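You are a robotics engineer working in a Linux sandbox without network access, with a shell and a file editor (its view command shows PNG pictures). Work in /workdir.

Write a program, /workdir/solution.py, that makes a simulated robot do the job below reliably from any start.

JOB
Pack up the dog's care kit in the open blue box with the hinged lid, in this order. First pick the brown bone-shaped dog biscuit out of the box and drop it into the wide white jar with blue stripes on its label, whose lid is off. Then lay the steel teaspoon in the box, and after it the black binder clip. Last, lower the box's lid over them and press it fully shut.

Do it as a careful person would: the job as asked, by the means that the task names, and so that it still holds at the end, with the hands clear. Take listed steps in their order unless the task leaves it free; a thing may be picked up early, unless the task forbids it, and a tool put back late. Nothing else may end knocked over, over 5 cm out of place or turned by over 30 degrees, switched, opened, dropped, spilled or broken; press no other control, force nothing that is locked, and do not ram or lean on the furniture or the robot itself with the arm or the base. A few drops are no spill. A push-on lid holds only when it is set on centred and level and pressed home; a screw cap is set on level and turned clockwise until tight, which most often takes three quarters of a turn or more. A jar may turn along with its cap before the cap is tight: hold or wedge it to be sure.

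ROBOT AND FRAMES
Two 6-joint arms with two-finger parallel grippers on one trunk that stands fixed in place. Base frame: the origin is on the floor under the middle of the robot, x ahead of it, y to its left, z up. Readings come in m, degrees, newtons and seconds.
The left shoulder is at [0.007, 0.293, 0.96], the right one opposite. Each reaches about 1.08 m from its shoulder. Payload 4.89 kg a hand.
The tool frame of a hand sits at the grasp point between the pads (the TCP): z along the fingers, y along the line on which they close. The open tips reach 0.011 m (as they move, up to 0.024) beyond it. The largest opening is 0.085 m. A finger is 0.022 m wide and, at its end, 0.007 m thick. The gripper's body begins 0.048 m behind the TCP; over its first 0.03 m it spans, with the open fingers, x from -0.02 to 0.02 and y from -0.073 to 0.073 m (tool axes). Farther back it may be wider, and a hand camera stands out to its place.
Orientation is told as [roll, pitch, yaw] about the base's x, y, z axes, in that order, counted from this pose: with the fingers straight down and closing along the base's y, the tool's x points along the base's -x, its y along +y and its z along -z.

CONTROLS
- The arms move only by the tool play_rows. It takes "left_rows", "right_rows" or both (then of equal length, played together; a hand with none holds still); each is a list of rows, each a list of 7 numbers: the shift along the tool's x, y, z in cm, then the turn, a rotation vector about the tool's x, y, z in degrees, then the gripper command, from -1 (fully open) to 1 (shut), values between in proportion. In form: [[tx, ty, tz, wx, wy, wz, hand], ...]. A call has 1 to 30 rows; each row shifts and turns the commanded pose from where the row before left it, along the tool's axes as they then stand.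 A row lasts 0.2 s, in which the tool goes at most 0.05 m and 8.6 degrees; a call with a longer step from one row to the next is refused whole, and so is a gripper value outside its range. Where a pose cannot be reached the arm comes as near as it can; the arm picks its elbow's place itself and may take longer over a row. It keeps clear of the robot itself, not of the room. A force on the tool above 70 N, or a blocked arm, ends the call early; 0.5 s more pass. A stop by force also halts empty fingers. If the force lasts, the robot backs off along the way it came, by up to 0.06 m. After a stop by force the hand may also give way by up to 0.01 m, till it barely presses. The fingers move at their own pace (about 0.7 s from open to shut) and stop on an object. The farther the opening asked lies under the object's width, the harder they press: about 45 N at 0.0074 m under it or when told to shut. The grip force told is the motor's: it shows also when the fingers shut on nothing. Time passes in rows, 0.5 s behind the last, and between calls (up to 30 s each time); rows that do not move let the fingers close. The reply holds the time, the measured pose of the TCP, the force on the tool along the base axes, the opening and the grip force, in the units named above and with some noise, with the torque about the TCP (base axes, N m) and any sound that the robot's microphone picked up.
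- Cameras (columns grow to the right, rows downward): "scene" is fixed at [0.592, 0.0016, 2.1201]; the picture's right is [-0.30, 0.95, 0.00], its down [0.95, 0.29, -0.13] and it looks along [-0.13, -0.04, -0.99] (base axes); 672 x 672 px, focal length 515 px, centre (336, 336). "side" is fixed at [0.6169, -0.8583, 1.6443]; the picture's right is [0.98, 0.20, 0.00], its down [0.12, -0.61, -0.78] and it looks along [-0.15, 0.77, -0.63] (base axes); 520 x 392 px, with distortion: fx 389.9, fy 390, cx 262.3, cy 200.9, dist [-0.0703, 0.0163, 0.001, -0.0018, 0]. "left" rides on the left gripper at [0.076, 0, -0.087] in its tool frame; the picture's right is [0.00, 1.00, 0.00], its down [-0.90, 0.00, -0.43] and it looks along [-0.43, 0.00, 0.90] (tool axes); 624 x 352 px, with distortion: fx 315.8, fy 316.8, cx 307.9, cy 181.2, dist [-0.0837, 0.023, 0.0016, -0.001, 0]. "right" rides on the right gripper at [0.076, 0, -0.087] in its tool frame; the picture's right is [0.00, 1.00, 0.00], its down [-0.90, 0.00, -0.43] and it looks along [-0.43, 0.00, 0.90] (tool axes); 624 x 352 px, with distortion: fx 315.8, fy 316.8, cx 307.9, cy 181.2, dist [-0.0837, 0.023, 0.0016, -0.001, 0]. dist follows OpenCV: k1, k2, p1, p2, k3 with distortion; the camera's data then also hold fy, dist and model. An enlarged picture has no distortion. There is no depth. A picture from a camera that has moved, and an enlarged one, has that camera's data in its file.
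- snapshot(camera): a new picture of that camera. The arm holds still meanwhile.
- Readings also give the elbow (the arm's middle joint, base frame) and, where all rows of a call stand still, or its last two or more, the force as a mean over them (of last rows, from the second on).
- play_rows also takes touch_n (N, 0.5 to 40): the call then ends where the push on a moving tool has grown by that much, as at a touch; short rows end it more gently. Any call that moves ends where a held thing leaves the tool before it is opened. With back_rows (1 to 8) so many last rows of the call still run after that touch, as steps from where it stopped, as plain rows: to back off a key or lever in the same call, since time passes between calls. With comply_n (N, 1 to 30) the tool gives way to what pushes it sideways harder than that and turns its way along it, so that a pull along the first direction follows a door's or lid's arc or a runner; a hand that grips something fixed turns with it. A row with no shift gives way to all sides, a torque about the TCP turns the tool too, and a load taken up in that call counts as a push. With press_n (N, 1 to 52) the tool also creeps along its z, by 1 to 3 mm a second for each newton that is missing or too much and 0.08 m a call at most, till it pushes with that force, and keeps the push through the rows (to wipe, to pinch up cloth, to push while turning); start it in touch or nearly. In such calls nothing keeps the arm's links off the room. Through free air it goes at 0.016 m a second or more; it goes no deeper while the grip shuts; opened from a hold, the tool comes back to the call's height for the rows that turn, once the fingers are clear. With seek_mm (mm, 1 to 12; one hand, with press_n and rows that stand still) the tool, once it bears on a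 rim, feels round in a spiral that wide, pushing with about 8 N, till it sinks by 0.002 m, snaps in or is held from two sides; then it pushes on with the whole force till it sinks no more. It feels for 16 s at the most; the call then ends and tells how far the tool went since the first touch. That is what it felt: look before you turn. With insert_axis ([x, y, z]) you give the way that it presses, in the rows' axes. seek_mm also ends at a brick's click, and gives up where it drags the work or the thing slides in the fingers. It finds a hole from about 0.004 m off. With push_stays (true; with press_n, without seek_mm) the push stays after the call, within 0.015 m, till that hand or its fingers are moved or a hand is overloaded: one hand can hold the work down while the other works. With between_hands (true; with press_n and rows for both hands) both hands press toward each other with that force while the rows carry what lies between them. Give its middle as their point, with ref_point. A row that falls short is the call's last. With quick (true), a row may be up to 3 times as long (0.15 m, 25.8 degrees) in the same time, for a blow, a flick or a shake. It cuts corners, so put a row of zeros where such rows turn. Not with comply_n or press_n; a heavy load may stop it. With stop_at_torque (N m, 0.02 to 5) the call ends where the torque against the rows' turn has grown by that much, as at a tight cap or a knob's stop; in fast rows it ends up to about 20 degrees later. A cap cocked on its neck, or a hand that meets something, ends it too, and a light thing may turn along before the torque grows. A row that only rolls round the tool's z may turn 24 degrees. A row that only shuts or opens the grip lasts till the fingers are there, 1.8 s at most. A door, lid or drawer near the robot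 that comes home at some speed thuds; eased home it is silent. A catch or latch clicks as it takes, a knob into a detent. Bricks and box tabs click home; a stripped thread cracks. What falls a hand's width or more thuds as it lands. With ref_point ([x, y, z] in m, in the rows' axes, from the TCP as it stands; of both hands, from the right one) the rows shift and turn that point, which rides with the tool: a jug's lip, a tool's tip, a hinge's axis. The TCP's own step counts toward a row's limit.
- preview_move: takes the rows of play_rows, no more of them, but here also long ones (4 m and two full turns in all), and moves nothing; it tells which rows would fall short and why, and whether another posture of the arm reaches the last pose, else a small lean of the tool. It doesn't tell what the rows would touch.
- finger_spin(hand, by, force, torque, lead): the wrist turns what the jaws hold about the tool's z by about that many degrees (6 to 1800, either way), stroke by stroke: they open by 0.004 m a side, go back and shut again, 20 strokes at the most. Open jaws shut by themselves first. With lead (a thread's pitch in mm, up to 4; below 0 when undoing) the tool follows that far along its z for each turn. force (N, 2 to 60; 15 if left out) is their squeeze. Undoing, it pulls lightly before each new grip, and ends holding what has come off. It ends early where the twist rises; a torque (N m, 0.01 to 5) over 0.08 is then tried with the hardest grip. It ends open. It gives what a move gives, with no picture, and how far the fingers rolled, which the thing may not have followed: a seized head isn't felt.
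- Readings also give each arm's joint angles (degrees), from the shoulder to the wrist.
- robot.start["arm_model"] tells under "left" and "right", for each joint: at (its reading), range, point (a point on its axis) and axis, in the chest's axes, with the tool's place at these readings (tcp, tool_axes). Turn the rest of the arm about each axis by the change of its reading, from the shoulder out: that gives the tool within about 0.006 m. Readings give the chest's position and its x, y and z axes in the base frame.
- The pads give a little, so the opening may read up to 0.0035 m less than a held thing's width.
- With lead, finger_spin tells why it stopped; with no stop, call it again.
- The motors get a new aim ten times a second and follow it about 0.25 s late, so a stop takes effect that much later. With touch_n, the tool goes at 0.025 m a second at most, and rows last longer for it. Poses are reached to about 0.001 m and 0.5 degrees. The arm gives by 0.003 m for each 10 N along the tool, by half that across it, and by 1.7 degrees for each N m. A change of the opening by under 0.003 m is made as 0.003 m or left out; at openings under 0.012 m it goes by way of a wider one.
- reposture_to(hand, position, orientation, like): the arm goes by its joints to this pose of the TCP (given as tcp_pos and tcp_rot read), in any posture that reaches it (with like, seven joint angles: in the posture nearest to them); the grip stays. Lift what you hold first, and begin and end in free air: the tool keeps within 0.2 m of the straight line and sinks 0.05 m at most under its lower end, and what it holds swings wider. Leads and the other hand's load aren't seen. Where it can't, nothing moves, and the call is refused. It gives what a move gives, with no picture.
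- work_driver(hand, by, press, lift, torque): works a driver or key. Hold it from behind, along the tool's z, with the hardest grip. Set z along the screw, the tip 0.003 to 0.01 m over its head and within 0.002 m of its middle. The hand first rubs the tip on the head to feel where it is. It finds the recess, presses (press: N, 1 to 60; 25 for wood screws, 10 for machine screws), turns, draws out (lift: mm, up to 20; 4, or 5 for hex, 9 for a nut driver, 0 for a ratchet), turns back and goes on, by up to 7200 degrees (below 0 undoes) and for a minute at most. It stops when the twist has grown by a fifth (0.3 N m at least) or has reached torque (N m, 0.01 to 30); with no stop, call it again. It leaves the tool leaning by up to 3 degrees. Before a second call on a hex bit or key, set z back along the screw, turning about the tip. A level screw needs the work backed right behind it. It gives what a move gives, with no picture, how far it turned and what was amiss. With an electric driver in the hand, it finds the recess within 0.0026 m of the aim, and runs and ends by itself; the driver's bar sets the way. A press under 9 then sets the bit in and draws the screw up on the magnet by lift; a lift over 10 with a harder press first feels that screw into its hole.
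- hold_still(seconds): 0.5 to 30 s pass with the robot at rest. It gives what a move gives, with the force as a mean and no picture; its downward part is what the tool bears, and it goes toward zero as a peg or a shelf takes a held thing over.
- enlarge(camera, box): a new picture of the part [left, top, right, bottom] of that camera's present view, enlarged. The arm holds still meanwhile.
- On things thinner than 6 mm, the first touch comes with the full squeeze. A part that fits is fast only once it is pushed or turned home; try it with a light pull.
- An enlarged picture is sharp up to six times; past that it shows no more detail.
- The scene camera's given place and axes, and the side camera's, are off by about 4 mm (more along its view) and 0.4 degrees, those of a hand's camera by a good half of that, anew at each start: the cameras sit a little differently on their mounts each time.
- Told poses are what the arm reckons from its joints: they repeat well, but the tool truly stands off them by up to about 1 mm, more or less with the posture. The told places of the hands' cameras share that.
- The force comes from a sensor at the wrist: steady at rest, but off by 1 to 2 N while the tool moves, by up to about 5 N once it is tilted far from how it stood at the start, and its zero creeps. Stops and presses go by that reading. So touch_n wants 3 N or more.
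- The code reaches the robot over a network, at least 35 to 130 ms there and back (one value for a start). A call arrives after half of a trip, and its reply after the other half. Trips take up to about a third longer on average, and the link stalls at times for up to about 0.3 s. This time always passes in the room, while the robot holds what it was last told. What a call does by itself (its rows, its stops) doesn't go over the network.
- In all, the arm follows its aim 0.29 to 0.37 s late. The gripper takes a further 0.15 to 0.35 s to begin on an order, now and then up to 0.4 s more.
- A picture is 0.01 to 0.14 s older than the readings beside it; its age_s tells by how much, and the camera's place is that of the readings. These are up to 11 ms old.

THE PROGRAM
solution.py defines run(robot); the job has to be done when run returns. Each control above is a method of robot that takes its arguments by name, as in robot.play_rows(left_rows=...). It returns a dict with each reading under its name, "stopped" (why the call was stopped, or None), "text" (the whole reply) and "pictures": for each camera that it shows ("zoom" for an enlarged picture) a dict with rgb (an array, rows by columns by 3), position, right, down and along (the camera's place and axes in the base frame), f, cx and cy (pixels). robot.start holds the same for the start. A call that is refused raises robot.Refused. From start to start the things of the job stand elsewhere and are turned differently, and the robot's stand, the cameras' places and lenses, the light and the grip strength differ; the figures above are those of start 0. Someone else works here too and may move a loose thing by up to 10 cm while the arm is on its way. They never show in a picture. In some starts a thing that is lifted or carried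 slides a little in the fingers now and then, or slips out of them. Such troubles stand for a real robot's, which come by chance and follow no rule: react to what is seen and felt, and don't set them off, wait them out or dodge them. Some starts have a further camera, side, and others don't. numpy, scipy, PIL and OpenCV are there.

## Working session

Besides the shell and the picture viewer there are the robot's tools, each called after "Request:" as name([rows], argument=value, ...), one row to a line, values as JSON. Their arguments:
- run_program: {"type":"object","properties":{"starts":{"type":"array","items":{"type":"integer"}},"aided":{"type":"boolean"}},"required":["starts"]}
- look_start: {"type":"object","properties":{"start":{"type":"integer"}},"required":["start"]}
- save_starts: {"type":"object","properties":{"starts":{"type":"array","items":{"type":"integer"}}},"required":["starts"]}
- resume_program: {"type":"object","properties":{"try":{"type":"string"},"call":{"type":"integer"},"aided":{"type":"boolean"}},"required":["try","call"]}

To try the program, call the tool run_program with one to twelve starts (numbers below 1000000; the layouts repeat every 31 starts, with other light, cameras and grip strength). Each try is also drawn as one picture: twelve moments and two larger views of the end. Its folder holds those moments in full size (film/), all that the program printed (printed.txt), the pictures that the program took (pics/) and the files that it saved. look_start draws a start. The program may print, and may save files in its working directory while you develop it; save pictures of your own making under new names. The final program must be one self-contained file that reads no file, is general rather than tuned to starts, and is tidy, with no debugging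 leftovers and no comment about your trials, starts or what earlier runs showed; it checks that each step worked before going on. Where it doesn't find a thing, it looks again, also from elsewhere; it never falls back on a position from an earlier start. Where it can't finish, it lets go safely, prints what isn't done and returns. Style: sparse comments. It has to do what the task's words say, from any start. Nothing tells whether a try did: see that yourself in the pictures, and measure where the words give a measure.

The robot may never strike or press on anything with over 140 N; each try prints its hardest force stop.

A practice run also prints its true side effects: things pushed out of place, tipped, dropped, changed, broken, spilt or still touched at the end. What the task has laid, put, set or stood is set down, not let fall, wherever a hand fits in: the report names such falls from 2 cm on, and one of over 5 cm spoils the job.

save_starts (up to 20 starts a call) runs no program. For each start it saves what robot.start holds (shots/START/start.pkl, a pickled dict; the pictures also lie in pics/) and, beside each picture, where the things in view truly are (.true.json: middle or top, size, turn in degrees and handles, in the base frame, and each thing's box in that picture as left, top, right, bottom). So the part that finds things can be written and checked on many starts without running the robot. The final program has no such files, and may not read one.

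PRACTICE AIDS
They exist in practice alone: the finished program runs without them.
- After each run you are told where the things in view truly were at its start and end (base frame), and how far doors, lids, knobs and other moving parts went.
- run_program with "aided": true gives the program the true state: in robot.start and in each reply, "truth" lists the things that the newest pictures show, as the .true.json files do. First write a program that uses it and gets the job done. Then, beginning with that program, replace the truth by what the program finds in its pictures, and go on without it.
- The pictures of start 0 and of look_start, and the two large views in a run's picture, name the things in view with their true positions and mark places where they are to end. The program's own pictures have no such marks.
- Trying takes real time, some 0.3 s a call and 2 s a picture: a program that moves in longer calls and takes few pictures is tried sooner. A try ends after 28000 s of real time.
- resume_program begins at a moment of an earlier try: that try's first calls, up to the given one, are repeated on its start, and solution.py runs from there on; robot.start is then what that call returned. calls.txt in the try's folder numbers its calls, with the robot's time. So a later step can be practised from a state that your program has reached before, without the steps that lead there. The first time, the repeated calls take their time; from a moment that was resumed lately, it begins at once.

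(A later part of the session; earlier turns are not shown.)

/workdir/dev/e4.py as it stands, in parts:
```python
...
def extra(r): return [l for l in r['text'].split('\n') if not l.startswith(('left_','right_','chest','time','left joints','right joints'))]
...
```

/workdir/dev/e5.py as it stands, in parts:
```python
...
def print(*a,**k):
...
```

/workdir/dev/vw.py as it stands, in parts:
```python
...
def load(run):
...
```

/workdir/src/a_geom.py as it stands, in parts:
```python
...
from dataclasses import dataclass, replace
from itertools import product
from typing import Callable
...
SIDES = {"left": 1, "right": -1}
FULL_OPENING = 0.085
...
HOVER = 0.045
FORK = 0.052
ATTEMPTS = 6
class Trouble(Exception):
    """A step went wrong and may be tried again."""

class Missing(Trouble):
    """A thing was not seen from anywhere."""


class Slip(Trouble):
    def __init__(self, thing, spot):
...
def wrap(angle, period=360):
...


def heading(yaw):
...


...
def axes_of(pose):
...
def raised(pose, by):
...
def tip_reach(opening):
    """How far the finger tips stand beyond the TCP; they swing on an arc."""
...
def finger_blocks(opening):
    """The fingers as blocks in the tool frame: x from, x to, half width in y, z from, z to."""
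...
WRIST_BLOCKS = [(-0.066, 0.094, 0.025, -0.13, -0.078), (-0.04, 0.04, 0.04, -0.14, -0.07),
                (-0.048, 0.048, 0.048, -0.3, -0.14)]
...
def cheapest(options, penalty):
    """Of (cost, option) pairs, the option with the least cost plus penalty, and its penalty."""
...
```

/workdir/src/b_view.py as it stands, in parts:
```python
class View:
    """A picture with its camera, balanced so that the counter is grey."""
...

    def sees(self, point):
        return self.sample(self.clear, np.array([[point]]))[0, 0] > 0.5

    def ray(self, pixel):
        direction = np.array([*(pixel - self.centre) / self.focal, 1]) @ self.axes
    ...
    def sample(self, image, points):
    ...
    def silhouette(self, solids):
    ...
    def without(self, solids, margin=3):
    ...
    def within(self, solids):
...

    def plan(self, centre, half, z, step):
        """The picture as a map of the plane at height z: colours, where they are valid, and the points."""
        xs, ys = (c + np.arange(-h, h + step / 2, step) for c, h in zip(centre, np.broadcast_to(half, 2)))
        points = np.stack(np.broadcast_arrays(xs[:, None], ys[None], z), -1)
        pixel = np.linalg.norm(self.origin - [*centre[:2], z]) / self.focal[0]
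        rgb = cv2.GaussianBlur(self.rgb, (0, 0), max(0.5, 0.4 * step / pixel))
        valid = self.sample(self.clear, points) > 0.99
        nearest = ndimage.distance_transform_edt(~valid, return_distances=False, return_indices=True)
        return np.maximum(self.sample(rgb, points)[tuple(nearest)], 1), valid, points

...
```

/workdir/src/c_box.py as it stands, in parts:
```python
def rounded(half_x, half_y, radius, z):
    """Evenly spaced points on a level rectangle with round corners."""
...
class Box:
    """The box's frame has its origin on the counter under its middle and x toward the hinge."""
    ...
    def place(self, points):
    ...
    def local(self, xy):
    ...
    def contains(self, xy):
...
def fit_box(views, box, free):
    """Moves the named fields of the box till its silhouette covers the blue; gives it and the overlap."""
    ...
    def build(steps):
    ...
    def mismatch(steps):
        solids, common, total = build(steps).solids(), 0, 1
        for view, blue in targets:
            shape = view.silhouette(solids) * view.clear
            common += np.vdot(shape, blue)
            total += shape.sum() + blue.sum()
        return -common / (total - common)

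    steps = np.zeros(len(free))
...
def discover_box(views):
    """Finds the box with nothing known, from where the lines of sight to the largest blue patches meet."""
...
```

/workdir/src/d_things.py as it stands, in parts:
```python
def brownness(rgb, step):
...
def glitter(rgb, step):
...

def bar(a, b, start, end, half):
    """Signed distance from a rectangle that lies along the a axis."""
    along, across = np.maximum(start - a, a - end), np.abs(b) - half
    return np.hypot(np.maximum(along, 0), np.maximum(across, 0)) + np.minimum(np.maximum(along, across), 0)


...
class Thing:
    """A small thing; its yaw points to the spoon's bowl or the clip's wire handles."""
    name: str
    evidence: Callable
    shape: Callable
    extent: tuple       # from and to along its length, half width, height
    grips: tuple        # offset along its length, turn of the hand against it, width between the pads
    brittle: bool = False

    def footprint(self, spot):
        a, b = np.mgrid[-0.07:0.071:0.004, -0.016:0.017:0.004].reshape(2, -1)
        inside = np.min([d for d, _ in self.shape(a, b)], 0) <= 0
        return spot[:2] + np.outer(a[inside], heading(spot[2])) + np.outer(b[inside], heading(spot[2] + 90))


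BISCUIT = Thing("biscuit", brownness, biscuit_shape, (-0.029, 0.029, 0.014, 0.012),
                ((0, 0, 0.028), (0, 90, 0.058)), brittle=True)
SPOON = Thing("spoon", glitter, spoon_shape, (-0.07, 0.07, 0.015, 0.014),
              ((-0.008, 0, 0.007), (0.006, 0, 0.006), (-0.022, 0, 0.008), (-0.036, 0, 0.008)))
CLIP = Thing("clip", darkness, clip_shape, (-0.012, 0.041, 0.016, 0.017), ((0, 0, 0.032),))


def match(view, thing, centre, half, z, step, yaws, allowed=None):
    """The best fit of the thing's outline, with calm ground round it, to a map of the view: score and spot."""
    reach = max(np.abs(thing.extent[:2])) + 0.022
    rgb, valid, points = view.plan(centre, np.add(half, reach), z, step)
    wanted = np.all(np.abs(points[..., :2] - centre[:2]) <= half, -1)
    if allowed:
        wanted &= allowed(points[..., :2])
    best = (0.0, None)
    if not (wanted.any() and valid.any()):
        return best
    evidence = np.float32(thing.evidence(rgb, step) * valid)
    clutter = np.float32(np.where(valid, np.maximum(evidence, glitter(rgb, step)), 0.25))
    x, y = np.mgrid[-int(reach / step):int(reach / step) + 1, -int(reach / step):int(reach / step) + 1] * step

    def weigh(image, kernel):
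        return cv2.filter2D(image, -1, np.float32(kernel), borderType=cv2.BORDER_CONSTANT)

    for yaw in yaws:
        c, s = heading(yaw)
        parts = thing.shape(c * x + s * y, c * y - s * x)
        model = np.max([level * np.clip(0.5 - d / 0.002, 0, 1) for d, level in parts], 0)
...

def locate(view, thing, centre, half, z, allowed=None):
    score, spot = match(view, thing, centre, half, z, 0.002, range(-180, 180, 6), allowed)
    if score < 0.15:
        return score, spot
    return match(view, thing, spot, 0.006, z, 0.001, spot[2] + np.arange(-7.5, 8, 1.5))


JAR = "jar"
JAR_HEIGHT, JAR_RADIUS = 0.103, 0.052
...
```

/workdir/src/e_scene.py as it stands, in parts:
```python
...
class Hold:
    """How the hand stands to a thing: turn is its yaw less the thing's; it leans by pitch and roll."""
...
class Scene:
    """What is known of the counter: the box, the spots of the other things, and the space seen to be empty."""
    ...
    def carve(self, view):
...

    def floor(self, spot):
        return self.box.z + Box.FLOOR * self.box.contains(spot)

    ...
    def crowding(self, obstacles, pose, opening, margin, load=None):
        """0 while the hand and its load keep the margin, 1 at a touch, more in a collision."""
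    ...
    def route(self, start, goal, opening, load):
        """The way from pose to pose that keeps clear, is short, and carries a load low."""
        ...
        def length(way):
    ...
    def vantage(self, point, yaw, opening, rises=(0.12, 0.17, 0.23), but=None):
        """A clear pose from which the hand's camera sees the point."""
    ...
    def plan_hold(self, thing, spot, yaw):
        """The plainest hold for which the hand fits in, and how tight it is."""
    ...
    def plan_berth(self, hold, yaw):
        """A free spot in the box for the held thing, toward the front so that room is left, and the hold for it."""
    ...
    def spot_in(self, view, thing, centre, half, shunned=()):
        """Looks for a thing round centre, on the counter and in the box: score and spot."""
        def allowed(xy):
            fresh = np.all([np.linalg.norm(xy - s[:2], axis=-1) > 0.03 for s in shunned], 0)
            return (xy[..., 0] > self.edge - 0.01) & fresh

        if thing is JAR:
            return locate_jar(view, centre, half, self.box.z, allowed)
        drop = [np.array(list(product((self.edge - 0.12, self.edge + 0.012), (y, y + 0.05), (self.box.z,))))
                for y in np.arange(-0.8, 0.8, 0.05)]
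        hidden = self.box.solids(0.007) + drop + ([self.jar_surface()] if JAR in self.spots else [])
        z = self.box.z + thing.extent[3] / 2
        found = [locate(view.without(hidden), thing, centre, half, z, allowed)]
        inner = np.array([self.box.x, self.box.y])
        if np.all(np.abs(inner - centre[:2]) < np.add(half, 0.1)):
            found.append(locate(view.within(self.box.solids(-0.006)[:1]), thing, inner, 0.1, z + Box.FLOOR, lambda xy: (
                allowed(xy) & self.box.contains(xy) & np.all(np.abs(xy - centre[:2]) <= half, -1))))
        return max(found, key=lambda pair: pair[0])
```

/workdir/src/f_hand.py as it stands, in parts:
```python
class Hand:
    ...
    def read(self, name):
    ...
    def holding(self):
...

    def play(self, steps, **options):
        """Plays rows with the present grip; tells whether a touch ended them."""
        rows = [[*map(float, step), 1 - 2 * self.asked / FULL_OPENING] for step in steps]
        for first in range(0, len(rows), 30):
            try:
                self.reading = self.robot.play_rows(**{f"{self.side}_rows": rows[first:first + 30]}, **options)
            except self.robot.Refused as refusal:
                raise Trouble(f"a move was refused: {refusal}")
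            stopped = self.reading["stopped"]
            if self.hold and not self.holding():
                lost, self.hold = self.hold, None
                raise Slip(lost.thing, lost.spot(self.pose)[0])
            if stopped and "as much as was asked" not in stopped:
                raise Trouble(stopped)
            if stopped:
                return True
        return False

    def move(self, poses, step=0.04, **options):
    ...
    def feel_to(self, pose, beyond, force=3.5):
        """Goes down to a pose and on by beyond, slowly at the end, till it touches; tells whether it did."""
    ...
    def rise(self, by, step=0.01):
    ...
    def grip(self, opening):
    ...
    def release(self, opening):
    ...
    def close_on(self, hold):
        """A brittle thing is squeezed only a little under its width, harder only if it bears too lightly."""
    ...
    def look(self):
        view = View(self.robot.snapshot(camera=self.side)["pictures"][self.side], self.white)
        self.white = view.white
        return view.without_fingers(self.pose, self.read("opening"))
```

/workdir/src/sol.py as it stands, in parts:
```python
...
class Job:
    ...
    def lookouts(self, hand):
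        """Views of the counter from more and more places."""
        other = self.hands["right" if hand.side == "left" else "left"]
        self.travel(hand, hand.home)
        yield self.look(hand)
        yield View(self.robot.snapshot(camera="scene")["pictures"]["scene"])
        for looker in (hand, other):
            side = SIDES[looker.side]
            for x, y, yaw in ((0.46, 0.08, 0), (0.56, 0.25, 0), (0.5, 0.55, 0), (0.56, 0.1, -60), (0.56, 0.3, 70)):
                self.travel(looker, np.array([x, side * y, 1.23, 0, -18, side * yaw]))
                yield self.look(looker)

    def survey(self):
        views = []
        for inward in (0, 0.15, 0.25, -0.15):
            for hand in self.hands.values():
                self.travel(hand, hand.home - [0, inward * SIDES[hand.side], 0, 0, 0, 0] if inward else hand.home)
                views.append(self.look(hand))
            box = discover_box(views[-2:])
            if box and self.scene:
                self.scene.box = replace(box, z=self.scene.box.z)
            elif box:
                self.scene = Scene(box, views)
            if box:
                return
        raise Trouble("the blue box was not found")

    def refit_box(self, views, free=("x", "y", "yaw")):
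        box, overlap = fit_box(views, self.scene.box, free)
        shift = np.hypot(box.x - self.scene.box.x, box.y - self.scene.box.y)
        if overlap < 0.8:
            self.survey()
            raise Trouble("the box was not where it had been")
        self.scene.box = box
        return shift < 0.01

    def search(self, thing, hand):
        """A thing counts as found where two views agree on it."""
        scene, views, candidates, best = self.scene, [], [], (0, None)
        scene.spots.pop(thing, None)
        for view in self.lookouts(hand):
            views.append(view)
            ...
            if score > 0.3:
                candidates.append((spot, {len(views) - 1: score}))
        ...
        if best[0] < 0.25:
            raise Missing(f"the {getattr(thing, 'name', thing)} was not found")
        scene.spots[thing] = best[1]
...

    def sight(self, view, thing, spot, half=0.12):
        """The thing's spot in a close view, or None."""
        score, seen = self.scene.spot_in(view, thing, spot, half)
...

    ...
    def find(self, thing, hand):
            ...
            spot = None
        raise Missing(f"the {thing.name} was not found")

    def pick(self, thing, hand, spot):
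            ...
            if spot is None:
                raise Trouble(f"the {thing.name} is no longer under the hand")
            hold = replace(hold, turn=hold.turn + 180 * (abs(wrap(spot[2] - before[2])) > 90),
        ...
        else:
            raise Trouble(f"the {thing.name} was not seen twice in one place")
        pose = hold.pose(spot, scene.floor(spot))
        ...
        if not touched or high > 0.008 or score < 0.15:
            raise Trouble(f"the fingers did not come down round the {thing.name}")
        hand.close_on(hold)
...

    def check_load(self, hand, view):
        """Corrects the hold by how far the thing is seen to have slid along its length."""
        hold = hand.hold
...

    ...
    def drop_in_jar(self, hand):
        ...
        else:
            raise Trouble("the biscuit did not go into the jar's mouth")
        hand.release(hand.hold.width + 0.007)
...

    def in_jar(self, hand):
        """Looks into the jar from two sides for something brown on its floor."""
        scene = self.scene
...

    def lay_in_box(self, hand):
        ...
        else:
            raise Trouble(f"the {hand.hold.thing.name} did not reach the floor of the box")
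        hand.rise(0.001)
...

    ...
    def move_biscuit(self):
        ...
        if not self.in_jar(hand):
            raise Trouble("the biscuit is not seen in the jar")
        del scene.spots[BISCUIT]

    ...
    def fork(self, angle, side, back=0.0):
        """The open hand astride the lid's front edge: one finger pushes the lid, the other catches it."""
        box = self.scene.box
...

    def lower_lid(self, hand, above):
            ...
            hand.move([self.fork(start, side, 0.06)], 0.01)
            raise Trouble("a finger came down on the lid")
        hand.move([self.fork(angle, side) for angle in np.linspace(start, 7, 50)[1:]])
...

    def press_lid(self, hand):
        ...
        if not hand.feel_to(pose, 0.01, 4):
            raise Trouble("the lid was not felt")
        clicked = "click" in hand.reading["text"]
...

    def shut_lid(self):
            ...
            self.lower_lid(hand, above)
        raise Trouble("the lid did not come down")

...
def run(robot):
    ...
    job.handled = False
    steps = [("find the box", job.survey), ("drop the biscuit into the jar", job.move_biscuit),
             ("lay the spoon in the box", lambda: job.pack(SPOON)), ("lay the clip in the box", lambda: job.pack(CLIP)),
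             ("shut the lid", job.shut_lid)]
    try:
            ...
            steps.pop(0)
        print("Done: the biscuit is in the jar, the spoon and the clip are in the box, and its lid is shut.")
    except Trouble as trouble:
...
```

View /tmp/m.png

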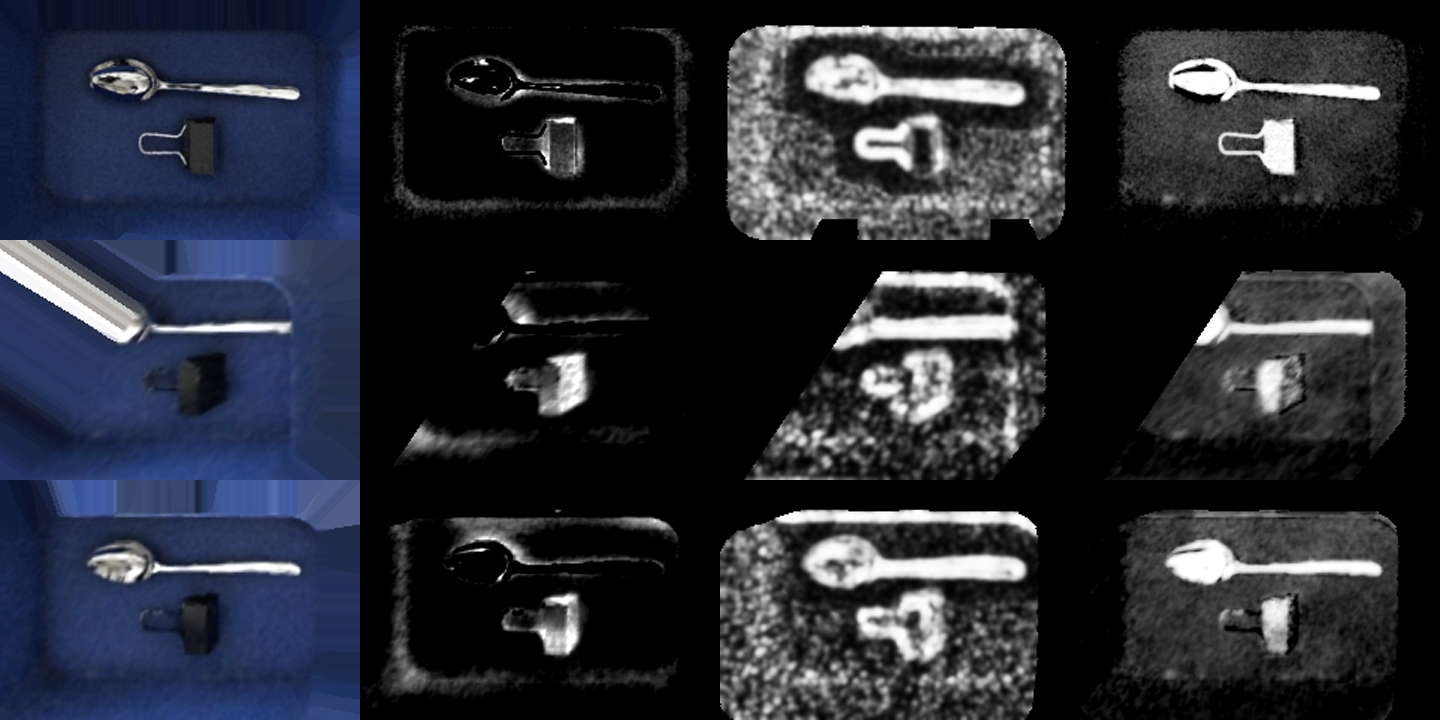

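```bash
cd /workdir; python3 - <<'E'
import re
def sub(f,a,b,n=1):
    s=open(f).read(); assert s.count(a)>=1,(f,a); open(f,'w').write(s.replace(a,b) if n==0 else s.replace(a,b,n))
A,B,C,D,Es,F,G=['src/'+x for x in 'a_geom.py b_view.py c_box.py d_things.py e_scene.py f_hand.py g_job.py'.split()]
sub(A,'''class Missing(Trouble):
    """A thing was not seen from anywhere."""


''','')
sub(B,'''    def sees(self, point):
        return self.sample(self.clear, np.array([[point]]))[0, 0] > 0.5

''','')
sub(B,'''    def plan(self,''','''    def without_hand(self, pose, opening):
        corners = [np.array(list(product((x0, x1), (-y, y), (z0, z1))))
                   for x0, x1, y, z0, z1 in finger_blocks(opening) + WRIST_BLOCKS]
        return self.without([c @ axes_of(pose).T + pose[:3] for c in corners], 5)

    def plan(self,''')
sub(C,'''        solids, common, total = build(steps).solids(), 0, 1
        for view, blue in targets:
            shape = view.silhouette(solids) * view.clear
            common += np.vdot(shape, blue)
            total += shape.sum() + blue.sum()
        return -common / (total - common)
''','''        solids, overlaps = build(steps).solids(), []
        for view, blue in targets:
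            shape = view.silhouette(solids) * view.clear
            common = np.vdot(shape, blue)
            overlaps.append(common / (shape.sum() + blue.sum() - common + 1))
        return -np.mean(overlaps)
''')
sub(D,'''def bar(a, b''','''def not_blue(rgb, valid):
    blueness = (rgb[..., 2] - rgb[..., 0]) / (rgb[..., 2] + rgb[..., 0])
    return np.clip(1.3 - 1.6 * blueness / max(np.median(blueness[valid]), 0.2), 0, 1)


def bar(a, b''')
sub(D,'''    brittle: bool = False
''','''    least_score: float
    brittle: bool = False
''')
sub(D,'''((0, 0, 0.028), (0, 90, 0.058)), brittle=True)''','''((0, 0, 0.028), (0, 90, 0.058)), 0.5, brittle=True)''')
sub(D,'''(-0.036, 0, 0.008)))''','''(-0.036, 0, 0.008)), 0.35)''')
sub(D,'''((0, 0, 0.032),))''','''((0, 0, 0.032),), 0.48)''')
sub(D,'''step, yaws, allowed=None):''','''step, yaws, allowed=None, boxed=False):''')
sub(D,'''    evidence = np.float32(thing.evidence(rgb, step) * valid)
    clutter = np.float32(np.where(valid, np.maximum(evidence, glitter(rgb, step)), 0.25))
''','''    evidence = np.float32(valid * (not_blue(rgb, valid) if boxed else thing.evidence(rgb, step)))
    clutter = np.float32(np.where(valid, np.maximum(evidence, 0 if boxed else glitter(rgb, step)), 0.25))
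''')
sub(D,'''def locate(view, thing, centre, half, z, allowed=None):
    score, spot = match(view, thing, centre, half, z, 0.002, range(-180, 180, 6), allowed)
    if score < 0.15:
        return score, spot
    return match(view, thing, spot, 0.006, z, 0.001, spot[2] + np.arange(-7.5, 8, 1.5))
''','''def locate(view, thing, centre, half, z, allowed, boxed):
    score, spot = match(view, thing, centre, half, z, 0.002, range(-180, 180, 6), allowed, boxed)
    if score < 0.15:
        return score, spot
    return match(view, thing, spot, 0.006, z, 0.001, spot[2] + np.arange(-7.5, 8, 1.5), boxed=boxed)
''')
sub(Es,'''        z = self.box.z + thing.extent[3] / 2
        found = [locate(view.without(hidden), thing, centre, half, z, allowed)]
''','''        z = self.box.z + thing.extent[3] / 2
        view = view.without([piece for other, spot in self.spots.items() if other not in (thing, JAR)
                             for piece in other.solids(spot, self.floor(spot))])
        found = [locate(view.without(hidden), thing, centre, half, z, allowed, False)]
''')
sub(Es,'''np.all(np.abs(xy - centre[:2]) <= half, -1))))''','''np.all(np.abs(xy - centre[:2]) <= half, -1)), True))''')
sub(D,'''

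BISCUIT = Thing(''','''
    def solids(self, spot, floor):
        flat = self.footprint(spot)
        return [np.array([[*xy, floor + z] for xy in part for z in (0, self.extent[3])])
                for part in np.array_split(flat, 3)]


BISCUIT = Thing(''')
sub(F,'''    def play(self, steps, **options):
        """Plays rows with the present grip; tells whether a touch ended them."""
        rows = [[*map(float, step), 1 - 2 * self.asked / FULL_OPENING] for step in steps]
        for first in range(0, len(rows), 30):
            try:
                self.reading = self.robot.play_rows(**{f"{self.side}_rows": rows[first:first + 30]}, **options)
            except self.robot.Refused as refusal:
                raise Trouble(f"a move was refused: {refusal}")
            stopped = self.reading["stopped"]
            if self.hold and not self.holding():
                lost, self.hold = self.hold, None
                raise Slip(lost.thing, lost.spot(self.pose)[0])
            if stopped and "as much as was asked" not in stopped:
                raise Trouble(stopped)
            if stopped:
                return True
        return False
''','''    def send(self, steps, **options):
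        rows = [[*map(float, step), 1 - 2 * self.asked / FULL_OPENING] for step in steps]
        try:
            self.reading = self.robot.play_rows(**{f"{self.side}_rows": rows}, **options)
        except self.robot.Refused as refusal:
            raise Trouble(f"a move was refused: {refusal}")
        return self.reading["stopped"] or ""

    def play(self, steps, **options):
        """Plays rows with the present grip; tells whether a touch ended them."""
        for first in range(0, len(steps), 30):
            stopped = self.send(steps[first:first + 30], **options)
            if self.hold and ("left the tool" in stopped or not self.holding()):
                lost, self.hold = self.hold, None
                raise Slip(lost.thing, lost.spot(self.pose)[0])
            if "as much as was asked" in stopped:
                return True
            if stopped:
                self.send([[0, 0, -0.5, 0, 0, 0]] * 8)
                raise Trouble(stopped)
        return False
''')
E
cat > src/g_job.py <<'E'


class Job:
    def __init__(self, robot):
        self.robot = robot
        self.hands = {side: Hand(robot, side) for side in SIDES}
        self.scene = None
        self.origin = None

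    def other(self, hand):
        return self.hands["right" if hand.side == "left" else "left"]

    def loaded_hand(self):
        return next((hand for hand in self.hands.values() if hand.hold), None)

    def travel(self, hand, goal, opening=None):
        """Takes a clear way to the goal, after the other hand has made room."""
        other = self.other(hand)
        if goal is not hand.home and not other.hold:
            self.travel(other, other.home)
        if opening is not None and opening < hand.asked:
            hand.grip(opening)
        if not np.allclose(hand.pose, goal, atol=[0.0012] * 3 + [1] * 3):
            way = self.scene.route(hand.pose, goal, hand.read("opening"), hand.hold) if self.scene else [goal]
            hand.move(way, 0.025 if hand.hold else 0.04)
        if opening is not None and opening > hand.asked:
            hand.grip(opening)

    def look(self, hand):
        view = hand.look()
        if self.scene:
            self.scene.carve(view)
        return view

    def view_of(self, hand, spot):
        point = [*spot[:2], self.scene.floor(spot)]
        self.travel(hand, self.scene.vantage(point, 0, max(FORK, hand.asked)), FORK)
        return self.look(hand)

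    def survey(self):
        views = []
        for inward in (0, 0.15, 0.25, -0.15):
            for hand in self.hands.values():
                self.travel(hand, hand.home - [0, inward * SIDES[hand.side], 0, 0, 0, 0] if inward else hand.home)
                views.append(self.look(hand))
            box = discover_box(views[-2:])
            if box and self.scene:
                self.scene.box = replace(box, z=self.scene.box.z)
                return
            if box:
                self.scene = Scene(box, views)
                self.scene.spots[BISCUIT] = np.array([box.x, box.y, 0])
                return
        raise Trouble("the blue box was not found")

    def refit_box(self, hand, view, angles=()):
        """Fits the box to the hand's view and the waiting hand's, the lid too from the given angles.

        Tells whether the box stands where it stood.
        """
        box, free = self.scene.box, ("x", "y", "yaw") + ("angle",) * bool(angles)
        views = [view, self.look(self.other(hand)).without_hand(hand.pose, hand.read("opening"))]
        fitted, overlap = max((fit_box(views, replace(box, angle=angle), free) for angle in angles or [box.angle]),
                              key=lambda pair: pair[1])
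        if overlap < 0.8:
            self.survey()
            raise Trouble("the box was not where it had been")
        self.scene.move_box(fitted)
        return np.hypot(fitted.x - box.x, fitted.y - box.y) < 0.012

    def lookouts(self, hand):
        """Views of the counter from more and more places."""
        self.travel(hand, hand.home)
        yield self.look(hand)
        yield View(self.robot.snapshot(camera="scene")["pictures"]["scene"])
        for looker in (hand, self.other(hand)):
            side = SIDES[looker.side]
            for x, y, yaw in ((0.46, 0.08, 0), (0.56, 0.25, 0), (0.5, 0.55, 0), (0.56, 0.1, -60), (0.56, 0.3, 70)):
                self.travel(looker, np.array([x, side * y, 1.23, 0, -18, side * yaw]))
                yield self.look(looker)

    def search(self, thing, hand, shunned=()):
        """A thing counts as found where two views agree on it."""
        scene, views, candidates, best = self.scene, [], [], (0, None)
        scene.spots.pop(thing, None)
        for view in self.lookouts(hand):
            views.append(view)
            score, spot = scene.spot_in(view, thing, np.array([scene.edge + 0.2, 0]), (0.21, 0.7), shunned)
            if score > 0.3:
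                candidates.append((spot, {len(views) - 1: score}))
            for spot, scores in candidates:
                for index in set(range(len(views))) - set(scores):
                    scores[index] = scene.spot_in(views[index], thing, spot, 0.016)[0]
                best = max(best, (sum(sorted(scores.values())[-2:]) / 2, spot), key=lambda pair: pair[0])
            if best[0] > max(0.62 - 0.04 * len(views), 0.4):
                break
        if best[0] < 0.25:
            raise Trouble(f"the {getattr(thing, 'name', thing)} was not found")
        scene.spots[thing] = best[1]
        return best[1]

    def sight(self, view, thing, spot):
        """The thing's spot in a close view, or None."""
        score, seen = self.scene.spot_in(view, thing, spot, 0.12)
        if score < (0.55 if thing is JAR else thing.least_score):
            return None
        self.scene.spots[thing] = seen
        return seen

    def find(self, thing, hand):
        """Looks closely where the thing was last, else searches. Gives the hand that is to take it, and its spot."""
        scene, shunned = self.scene, []
        spot = scene.spots.get(thing)
        for _ in range(3):
            if spot is None:
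                spot = self.search(thing, hand, shunned)
                shunned.append(spot)
            looker = hand if scene.box.contains(spot) else self.hands["left" if spot[1] > scene.box.y - 0.12 else "right"]
            spot = self.sight(self.view_of(looker, spot), thing, spot)
            if spot is not None:
                return looker, spot
        del scene.spots[thing]
        raise Trouble(f"the {thing.name} was not found")

    def pick(self, thing, hand, spot):
        scene = self.scene
        for _ in range(5):
            hold, _ = scene.plan_hold(thing, spot, hand.pose[5])
            self.travel(hand, raised(hold.pose(spot, scene.floor(spot)), HOVER), hold.opening)
            before, spot = spot, self.sight(self.look(hand), thing, spot)
            if spot is None:
                raise Trouble(f"the {thing.name} is no longer under the hand")
            if np.linalg.norm(spot[:2] - before[:2]) < 0.008 and abs(wrap(spot[2] - before[2], 180)) < 10:
                break
        else:
            raise Trouble(f"the {thing.name} was not seen twice in one place")
        hold = replace(hold, turn=hold.turn + 180 * (abs(wrap(spot[2] - before[2])) > 90))
        pose = hold.pose(spot, scene.floor(spot))
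        hand.move([raised(pose, HOVER - 0.005)], 0.02)
        touched = hand.feel_to(pose, 0.012)
        high = hand.pose[2] - pose[2]
        hand.rise(0.0015 + tip_reach(hold.width) - tip_reach(hold.opening))
        if not touched or high > 0.011 or scene.spot_in(self.look(hand), thing, spot, 0.012)[0] < 0.15:
            raise Trouble(f"the fingers did not come down round the {thing.name}")
        hand.close_on(hold)
        scene.box.z += high
        self.origin = scene.spots.pop(thing)
        hand.rise(0.025)
        return hand

    def check_load(self, hand, view):
        """Corrects the hold by how far the thing is seen to have slid along its length."""
        hold = hand.hold
        spot, bottom = hold.spot(hand.pose)
        ahead, aside = heading(spot[2]), heading(spot[2] + 90)
        score, seen = match(view, hold.thing, spot, 0.03, bottom + hold.thing.extent[3] / 2, 0.001, [spot[2]],
                            lambda xy: np.abs((xy - spot[:2]) @ aside) < 0.005)
        if score > 0.25:
            hand.hold = replace(hold, offset=hold.offset - (seen - spot)[:2] @ ahead)

    def jar_pose(self, hand):
        """The clearest pose with the held biscuit in the middle of the jar's mouth."""
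        scene, options = self.scene, []
        obstacles = scene.obstacles(JAR)
        for yaw, lean in product(range(-120, 121, 30), (0, 10)):
            hold = replace(hand.hold, pitch=-lean * heading(yaw)[0], roll=-lean * heading(yaw)[1])
            pose = hold.pose(np.array([*scene.spots[JAR][:2], yaw - hold.turn]), scene.box.z + JAR_HEIGHT - 0.028)
            options.append((0.001 * abs(yaw) + 0.02 * lean, pose))
        return cheapest(options, lambda pose: (
            scene.crowding(obstacles, raised(pose, rise), hand.hold.opening + 0.008, 0.02) for rise in (0, 0.035, 0.07)))[0]

    def drop_in_jar(self, hand):
        scene = self.scene
        for _ in range(5):
            before = scene.spots[JAR] if JAR in scene.spots else self.search(JAR, self.other(hand))
            self.travel(hand, raised(self.jar_pose(hand), 0.065))
            view = self.look(hand)
            self.check_load(hand, view)
            if self.sight(view, JAR, before) is None:
                del scene.spots[JAR]
            elif np.linalg.norm(scene.spots[JAR] - before) < 0.012:
                pose = self.jar_pose(hand)
                self.travel(hand, raised(pose, 0.05))
                if not hand.move([pose], 0.004, touch_n=3.5):
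                    break
                hand.rise(0.04)
        else:
            raise Trouble("the biscuit did not go into the jar's mouth")
        hand.release(hand.hold.width + 0.007)
        hand.play(np.zeros((3, 6)))
        hand.rise(0.06)
        scene.spots[BISCUIT] = scene.spots[JAR]

    def in_jar(self, hand):
        """Looks into the jar from two sides for something brown on its floor."""
        scene = self.scene
        for yaw in (0, 100):
            mouth = [*scene.spots[JAR][:2], scene.box.z + JAR_HEIGHT]
            self.travel(hand, scene.vantage(mouth, yaw, FORK, rises=(0.065, 0.1)), FORK)
            view = self.look(hand)
            if self.sight(view, JAR, scene.spots[JAR]) is None:
                self.search(JAR, hand)
                continue
            inside = view.within([rounded(0.038, 0.038, 0.038, 0) + [*scene.spots[JAR][:2], mouth[2]]])
            rgb, valid, _ = inside.plan(scene.spots[JAR], 0.07, scene.box.z + 0.012, 0.002)
            if ndimage.binary_opening(valid & (brownness(rgb, 0.002) > 0.6), iterations=2).sum() * 0.002 ** 2 > 2e-4:
                return True
        return False

    def move_biscuit(self):
        scene, hand = self.scene, self.loaded_hand()
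        if not hand:
            hand = self.hands["right"]
            if JAR not in scene.spots:
                self.search(JAR, hand)
            last = scene.spots.get(BISCUIT, scene.spots[JAR])
            if np.linalg.norm((last - scene.spots[JAR])[:2]) < 0.1 and self.in_jar(hand):
                scene.spots.pop(BISCUIT, None)
                return
            hand = self.pick(BISCUIT, *self.find(BISCUIT, hand))
        self.drop_in_jar(hand)
        if not self.in_jar(hand):
            raise Trouble("the biscuit is not seen in the jar")
        del scene.spots[BISCUIT]

    def lay_in_box(self, hand):
        scene = self.scene
        for _ in range(4):
            spot, hold = scene.plan_berth(hand.hold, hand.pose[5])
            self.travel(hand, raised(hold.pose(spot, scene.floor(spot)), 0.06))
            hand.hold = replace(hand.hold, roll=hold.roll)
            view = self.look(hand)
            self.check_load(hand, view)
            if not self.refit_box(hand, view):
                continue
            spot, hold = scene.plan_berth(hand.hold, hand.pose[5])
            pose = replace(hold, opening=hand.hold.opening).pose(spot, scene.floor(spot))
            self.travel(hand, raised(pose, 0.055))
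            hand.feel_to(pose, 0.01)
            if hand.pose[2] - pose[2] > 0.006:
                hand.move([pose], 0.002, touch_n=7)
            if hand.pose[2] - pose[2] < 0.016:
                break
            hand.rise(0.03)
        else:
            raise Trouble(f"the {hand.hold.thing.name} did not reach the floor of the box")
        hand.rise(0.001)
        hand.release(hand.read("opening") + 0.009)
        scene.spots[hold.thing] = spot
        hand.rise(0.05)

    def strays(self, hand, things):
        """Those of the things that are not seen lying wholly in the box."""
        box = self.scene.box
        middle = np.array([box.x, box.y])
        view = self.view_of(hand, middle)
        self.refit_box(hand, view)
        spots = {thing: self.sight(view, thing, middle) for thing in things}
        return [thing for thing, spot in spots.items()
                if spot is None or not self.scene.box.contains(thing.footprint(spot)).all()]

    def pack(self, *things):
        """Lays the last of the things in the box, and again any other that is no longer in it."""
        thing = things[-1]
        for _ in range(3):
            hand = self.loaded_hand() or self.pick(thing, *self.find(thing, self.hands["left"]))
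            self.lay_in_box(hand)
            strays = self.strays(hand, things)
            if not strays:
                return
            thing = strays[0]
            print(f"Trying again: the {thing.name} is not seen in the box")
        raise Trouble(f"the {thing.name} is not seen in the box")

    def fork(self, angle, side, back=0.0):
        """The open hand astride the lid's front edge: one finger pushes the lid, the other catches it."""
        box = self.scene.box
        lean = np.clip(90 - angle, 0, 50)
        (cos, sin), (lean_cos, lean_sin) = heading(angle), heading(lean)
        along, across = np.array([lean_sin, 0, -lean_cos]), np.array([lean_cos, 0, lean_sin])
        point = (Box.HINGE + Box.LIP * np.array([-cos, 0, sin])
                 + across * (FORK / 2 - np.interp(angle, (20, 70), (0.001, 0.01)))
                 + along * (np.interp(angle, (10, 60), (0.013, 0.03)) - tip_reach(FORK) - back))
        return np.array([*box.place(point), *-lean * heading(box.yaw + 90), box.yaw + 90 * side])

    def lower_lid(self, hand):
        scene, side = self.scene, -SIDES[hand.side]
        self.travel(hand, self.fork(scene.box.angle, side, 0.06), FORK)
        if not self.refit_box(hand, self.look(hand)):
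            raise Trouble("the box has moved")
        start = scene.box.angle
        hand.move([self.fork(start, side, 0.045)], 0.02)
        if hand.move([self.fork(start, side)], 0.004, touch_n=4):
            hand.move([self.fork(start, side, 0.06)], 0.01)
            raise Trouble("a finger came down on the lid")
        hand.move([self.fork(angle, side) for angle in np.linspace(start, 7, 50)[1:]])
        scene.box.angle = 3
        hand.move([self.fork(7, side, 0.03)], 0.003)
        hand.move([self.fork(7, side, 0.08)], 0.02)

    def touch_lid(self, hand, x):
        box = self.scene.box
        pose = np.array([*box.place(np.array([x, 0, Box.TOP + tip_reach(0)])), 0, 0, box.yaw])
        self.travel(hand, raised(pose, 0.035), 0)
        if not hand.feel_to(pose, 0.01, 4):
            raise Trouble("the lid was not felt")
        return hand.pose[2]

    def press_lid(self, hand):
        """Presses over the catch, harder and harder till it clicks; then the lid has to lie level."""
        self.touch_lid(hand, -0.045)
        for force in (10, 17, 25, 34, 43, 52):
            if "click" in hand.reading["text"]:
                break
            hand.play(np.zeros((6, 6)), press_n=force)
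        hand.rise(0.015, 0.003)
        gape = self.touch_lid(hand, -0.045) - self.touch_lid(hand, 0.035)
        hand.rise(0.04)
        if gape > 0.002:
            raise Trouble(f"the lid's front stands {1000 * gape:.0f} mm high")

    def shut_lid(self):
        hand, scene = self.hands["left"], self.scene
        for _ in range(3):
            view = self.view_of(hand, np.array([scene.box.x, scene.box.y]))
            self.refit_box(hand, view, (5, 50, 100))
            if scene.box.angle < 12:
                return self.press_lid(hand)
            self.lower_lid(hand)
        raise Trouble("the lid did not come down")

    def clear_hands(self):
        """Puts back what is still held and parks both hands."""
        hand = self.loaded_hand()
        if hand:
            pose = hand.hold.pose(self.origin, self.scene.floor(self.origin))
            self.travel(hand, raised(pose, HOVER))
            hand.feel_to(pose, 0.01)
            hand.release(hand.hold.width + 0.01)
            hand.rise(HOVER)
        for hand in self.hands.values():
            self.travel(hand, hand.home)

    def attempt(self, step):
        """Repeats a step that runs into trouble; tells whether it was done in the end."""
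        for _ in range(ATTEMPTS):
            try:
                step()
                return True
            except Trouble as trouble:
                if isinstance(trouble, Slip):
                    self.scene.spots[trouble.thing] = trouble.spot
                print(f"Trouble: {trouble}.")
        return False


def run(robot):
    job = Job(robot)
    steps = {"find the box": job.survey,
             "drop the biscuit into the jar": job.move_biscuit,
             "lay the spoon in the box": lambda: job.pack(SPOON),
             "lay the clip in the box": lambda: job.pack(SPOON, CLIP),
             "shut the lid": job.shut_lid}
    undone = list(dropwhile(lambda name: job.attempt(steps[name]), steps))
    if not job.attempt(job.clear_hands):
        undone.append("clear the hands")
    print(f"Not done: {', '.join(undone)}." if undone else
          "Done: the biscuit is in the jar, the spoon and the clip are in the box, and its lid is shut.")
E
sed -i 's/from itertools import product/from itertools import dropwhile, product/' src/a_geom.py
python3 - <<'E'
f='/workdir/src/e_scene.py';s=open(f).read()
s=s.replace('''    def floor(self, spot):''','''    def move_box(self, box):
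        """What lies in the box goes with it when it has been moved."""
        old, self.box = self.box, box
        if np.hypot(box.x - old.x, box.y - old.y) > 0.012:
            for thing, spot in self.spots.items():
                if old.contains(spot):
                    self.spots[thing] = np.array([*box.place(np.r_[old.local(spot), 0])[:2], spot[2] + box.yaw - old.yaw])

    def floor(self, spot):''')
open(f,'w').write(s)
f='/workdir/src/g_job.py';s=open(f).read()
s=s.replace("self.scene.box = replace(box, z=self.scene.box.z)","self.scene.move_box(replace(box, z=self.scene.box.z))")
open(f,'w').write(s)
E
cat > dev/debug.py <<'E'


# ---- debug wrapper (development only)
import time as _t, pickle as _pk, functools as _ft
_LOG=open('log.txt','w'); _D=[]; _JOB=[]
def _n(x):
    x=float(x); return ('%.0f'%x if abs(x)>=10 or x==int(x) else '%.1f'%x if abs(x)>1.6 else ('%.4f'%x).replace('0.','.',1) if abs(x)<1 else '%.4f'%x)
def _f(x):
    if isinstance(x,np.ndarray): return '['+' '.join(_n(v) if i<(3 if len(x)==6 else 2) else '%.0f'%v if len(x)==6 or abs(v)>1.6 else _n(v) for i,v in enumerate(x))+']'
    if isinstance(x,(float,np.floating)): return _n(x)
    if isinstance(x,Thing): return x.name
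    if isinstance(x,Hand): return x.side[0].upper()
    if isinstance(x,View): return 'v%s'%getattr(x,'id','')
    if isinstance(x,Hold): return 'Hold(off %.3f t%d op %.3f p%d r%d)'%(x.offset,x.turn,x.opening,x.pitch,x.roll)
    if isinstance(x,Box): return 'Box(%.4f %.4f %.4f %.1f %.1f)'%(x.x,x.y,x.z,x.yaw,x.angle)
    if isinstance(x,(tuple,list)): return '('+','.join(map(_f,x))+')'
    if callable(x): return 'fn'
    return str(x)
def _now(): return max(h.reading['time'] for h in _JOB[0].hands.values()) if _JOB else 0
def _log(*a):
    _LOG.write('%.0f '%_now()+' '.join(map(_f,a))+'\n');_LOG.flush()
def _trace(owner,name,extra=None,args=True):
    f=owner[name] if isinstance(owner,dict) else getattr(owner,name)
    @_ft.wraps(f)
    def g(*a,**k):
        t=_t.process_time()
        try: r=f(*a,**k)
        except Trouble as e:
            _log(name,'RAISED',str(e)[:70]);raise
        dt=_t.process_time()-t
        _log(name,*(a[0 if isinstance(owner,dict) else 1:] if args else ()),'>',r,*(extra(*a) if extra else ()),*(['[%.0fs]'%dt] if dt>1.5 else []))
        return r
    if isinstance(owner,dict): owner[name]=g
    else: setattr(owner,name,g)
for _k in 'spot_in plan_hold plan_berth vantage'.split(): _trace(Scene,_k)
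_trace(Scene,'route',args=False)
_trace(globals(),'fit_box',args=False)
_hs=lambda h,*a:(h,h.pose,'op',h.read('opening'),h.read('grip_force'),'Fz',h.read('contact_force')[2],*[l for l in h.reading['text'].split('\n') if l.startswith('heard')])
for _k in 'move grip'.split(): _trace(Hand,_k,_hs,args=_k=='grip')
for _k in 'in_jar drop_in_jar lay_in_box lower_lid press_lid touch_lid search strays'.split(): _trace(Job,_k)
_trace(Job,'pick',lambda j,*a:(j.scene.box,))
_trace(Job,'check_load',lambda j,h,v:(h.hold,))
_NAMES={'dog biscuit':'B','teaspoon':'S','bag clip':'C','chew jar':'J','lunch box':'X'}
def _keep(cam,v,h=None):
    R=_LAST[0];p=dict(R['pictures'][cam]);p['rgb']=cv2.imencode('.png',p['rgb'])[1];j=_JOB[0];sc=j.scene
    v.id=len(_D)
    _D.append(dict(cam=cam,pic=p,pose=h and h.pose,opening=h and h.read('opening'),white=v.white,time=_now(),truth=R.get('truth'),
        held=[x.hold.thing.name for x in j.hands.values() if x.hold],hands={s:(x.pose,x.read('opening')) for s,x in j.hands.items()},
        box=sc and (sc.box.x,sc.box.y,sc.box.z,sc.box.yaw,sc.box.angle),edge=sc and sc.edge,spots=sc and {getattr(k,'name',k):s for k,s in sc.spots.items()}))
    _log('LOOK',v.id,cam,*['%s(%.3f %.3f %.3f %s %s)'%(_NAMES[t['name']],*t['centre'],t.get('yaw'),t.get('tilt')) for t in R.get('truth') or [] if t['name'] in _NAMES and 'centre' in t])
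_look=Hand.look
def _l(h):
    v=_look(h);_keep(h.side,v,h);return v
Hand.look=_l
_lookouts=Job.lookouts
def _lo(j,h):
    for v in _lookouts(j,h):
        if not hasattr(v,'id'): _keep('scene',v)
        yield v
Job.lookouts=_lo
_play=Hand.play
def _p(h,steps,**k):
    r=_play(h,steps,**k)
    if 'press_n' in k: _log('press',k['press_n'],*_hs(h))
    return r
Hand.play=_p
_init=Job.__init__
def _i(j,r): _init(j,r);_JOB.append(j)
Job.__init__=_i
_run=run
_LAST=[None]
class _R:
    def __init__(s,r): s.r=r
    def __getattr__(s,n): return getattr(s.r,n)
    def snapshot(s,**k):
        _LAST[0]=s.r.snapshot(**k);return _LAST[0]
def run(robot):
    robot=_R(robot)
    try: _run(robot)
    finally: _pk.dump(_D,open('views.pkl','wb'))
E
./build.sh dev/debug.py; cat > /tmp/t5.py <<'E'
import sys;sys.path.insert(0,'/workdir/dev')
from vw import *
d=load('010')
box=Box(0.5702,-0.0881,0.9139,-0.5,103.6)
sc=Scene(box,[view(d[0]),view(d[1])])
m=np.array([box.x,box.y])
for i in (3,4,5): print(i,sc.spot_in(view(d[i]),BISCUIT,m,0.12))
for i in (47,55,58):
    v=view(d[i]);s=sc.spot_in(v,SPOON,m,0.12);sc.spots[SPOON]=s[1];print(i,s,sc.spot_in(v,CLIP,m,0.12))
E
python3 /tmp/t5.py
```

```text
3 (0.93643338625861, array([ 5.732e-01, -9.110e-02, -1.800e+02]))
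4 (0.8965454321643528, array([ 5.722e-01, -9.110e-02, -1.800e+02]))
5 (0.8331399502742047, array([ 5.722e-01, -9.110e-02, -1.800e+02]))
47 (0.6994160067400026, array([ 5.482e-01, -7.810e-02, -9.300e+01])) (8.181952811020482e-17, array([ 0.5952, -0.0811,  6.    ]))
55 (0.6746073618362318, array([ 5.472e-01, -7.810e-02, -9.450e+01])) (0.7316286264829986, array([ 5.882e-01, -7.610e-02, -9.450e+01]))
58 (0.6634746719669319, array([ 5.472e-01, -7.810e-02, -9.450e+01])) (0.7437177813045328, array([ 5.882e-01, -7.610e-02, -9.450e+01]))
```

Request:
run_program(starts=[32], aided=true)

```text
start 32: the program ran to its end; ended at 259 s after 164 calls; force stops 0; side effects: lunch box was pushed out of place; picture: runs/011_start32/film.png
truly, at the start (base frame, m): dog biscuit middle [0.57, -0.09, 0.925], turned 0.0 degrees; chew jar middle [0.481, -0.339, 0.966], turned -118.0 degrees; teaspoon middle [0.652, 0.11, 0.922], turned -81.0 degrees; lunch box top [0.57, -0.09, 0.919], turned -90.0 degrees; bag clip middle [0.586, 0.261, 0.923], turned 81.0 degrees; lunch box lid middle [0.682, -0.09, 1.025], turned to 105.0 degrees (shut 0.0, open 105.0); lunch box middle [0.57, -0.09, 0.936], turned -90.0 degrees
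truly, at the end (base frame, m): dog biscuit middle [0.479, -0.359, 0.925], turned 7.0 degrees; chew jar middle [0.48, -0.356, 0.966], turned -113.0 degrees; teaspoon middle [0.457, -0.189, 0.941], turned -46.0 degrees; lunch box top [0.438, -0.209, 0.947], turned -45.0 degrees; bag clip middle [0.467, -0.176, 0.934], turned 43.0 degrees; lunch box lid middle [0.543, -0.105, 0.991], turned to 105.0 degrees (shut 0.0, open 105.0); lunch box middle [0.443, -0.203, 0.963], turned -45.0 degrees; treat pouch middle [0.585, 0.58, 1.005], turned -40.0 degrees; lid middle [0.7, 0.51, 1.014], turned 60.0 degrees; supplement bottle middle [0.725, 0.39, 0.965], turned -10.0 degrees; pill vial middle [0.7, 0.51, 0.966], turned 60.0 degrees
truly, parts that move: lunch box lid turns from 0 (shut) to 105 (open) degrees: 105 at the start, 105 to 105 on the way, 105 at the end; pill drawer slides from 0 (shut) to 410 (open) mm: 0 at the start, 0 to 0 on the way, 0 at the end; turntable tray turns from 0 (shut) to 360 (open) degrees: 0 at the start, 0 to 0 on the way, 0 at the end
Trouble: the clip slipped out of the fingers.
Trouble: the hand fell short of its goal.
Trouble: the hand fell short of its goal.
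Trouble: the box was not where it had been.
Trouble: the box was not where it had been.
Trouble: the box has moved.
Trouble: the hand fell short of its goal.
Not done: shut the lid.
```

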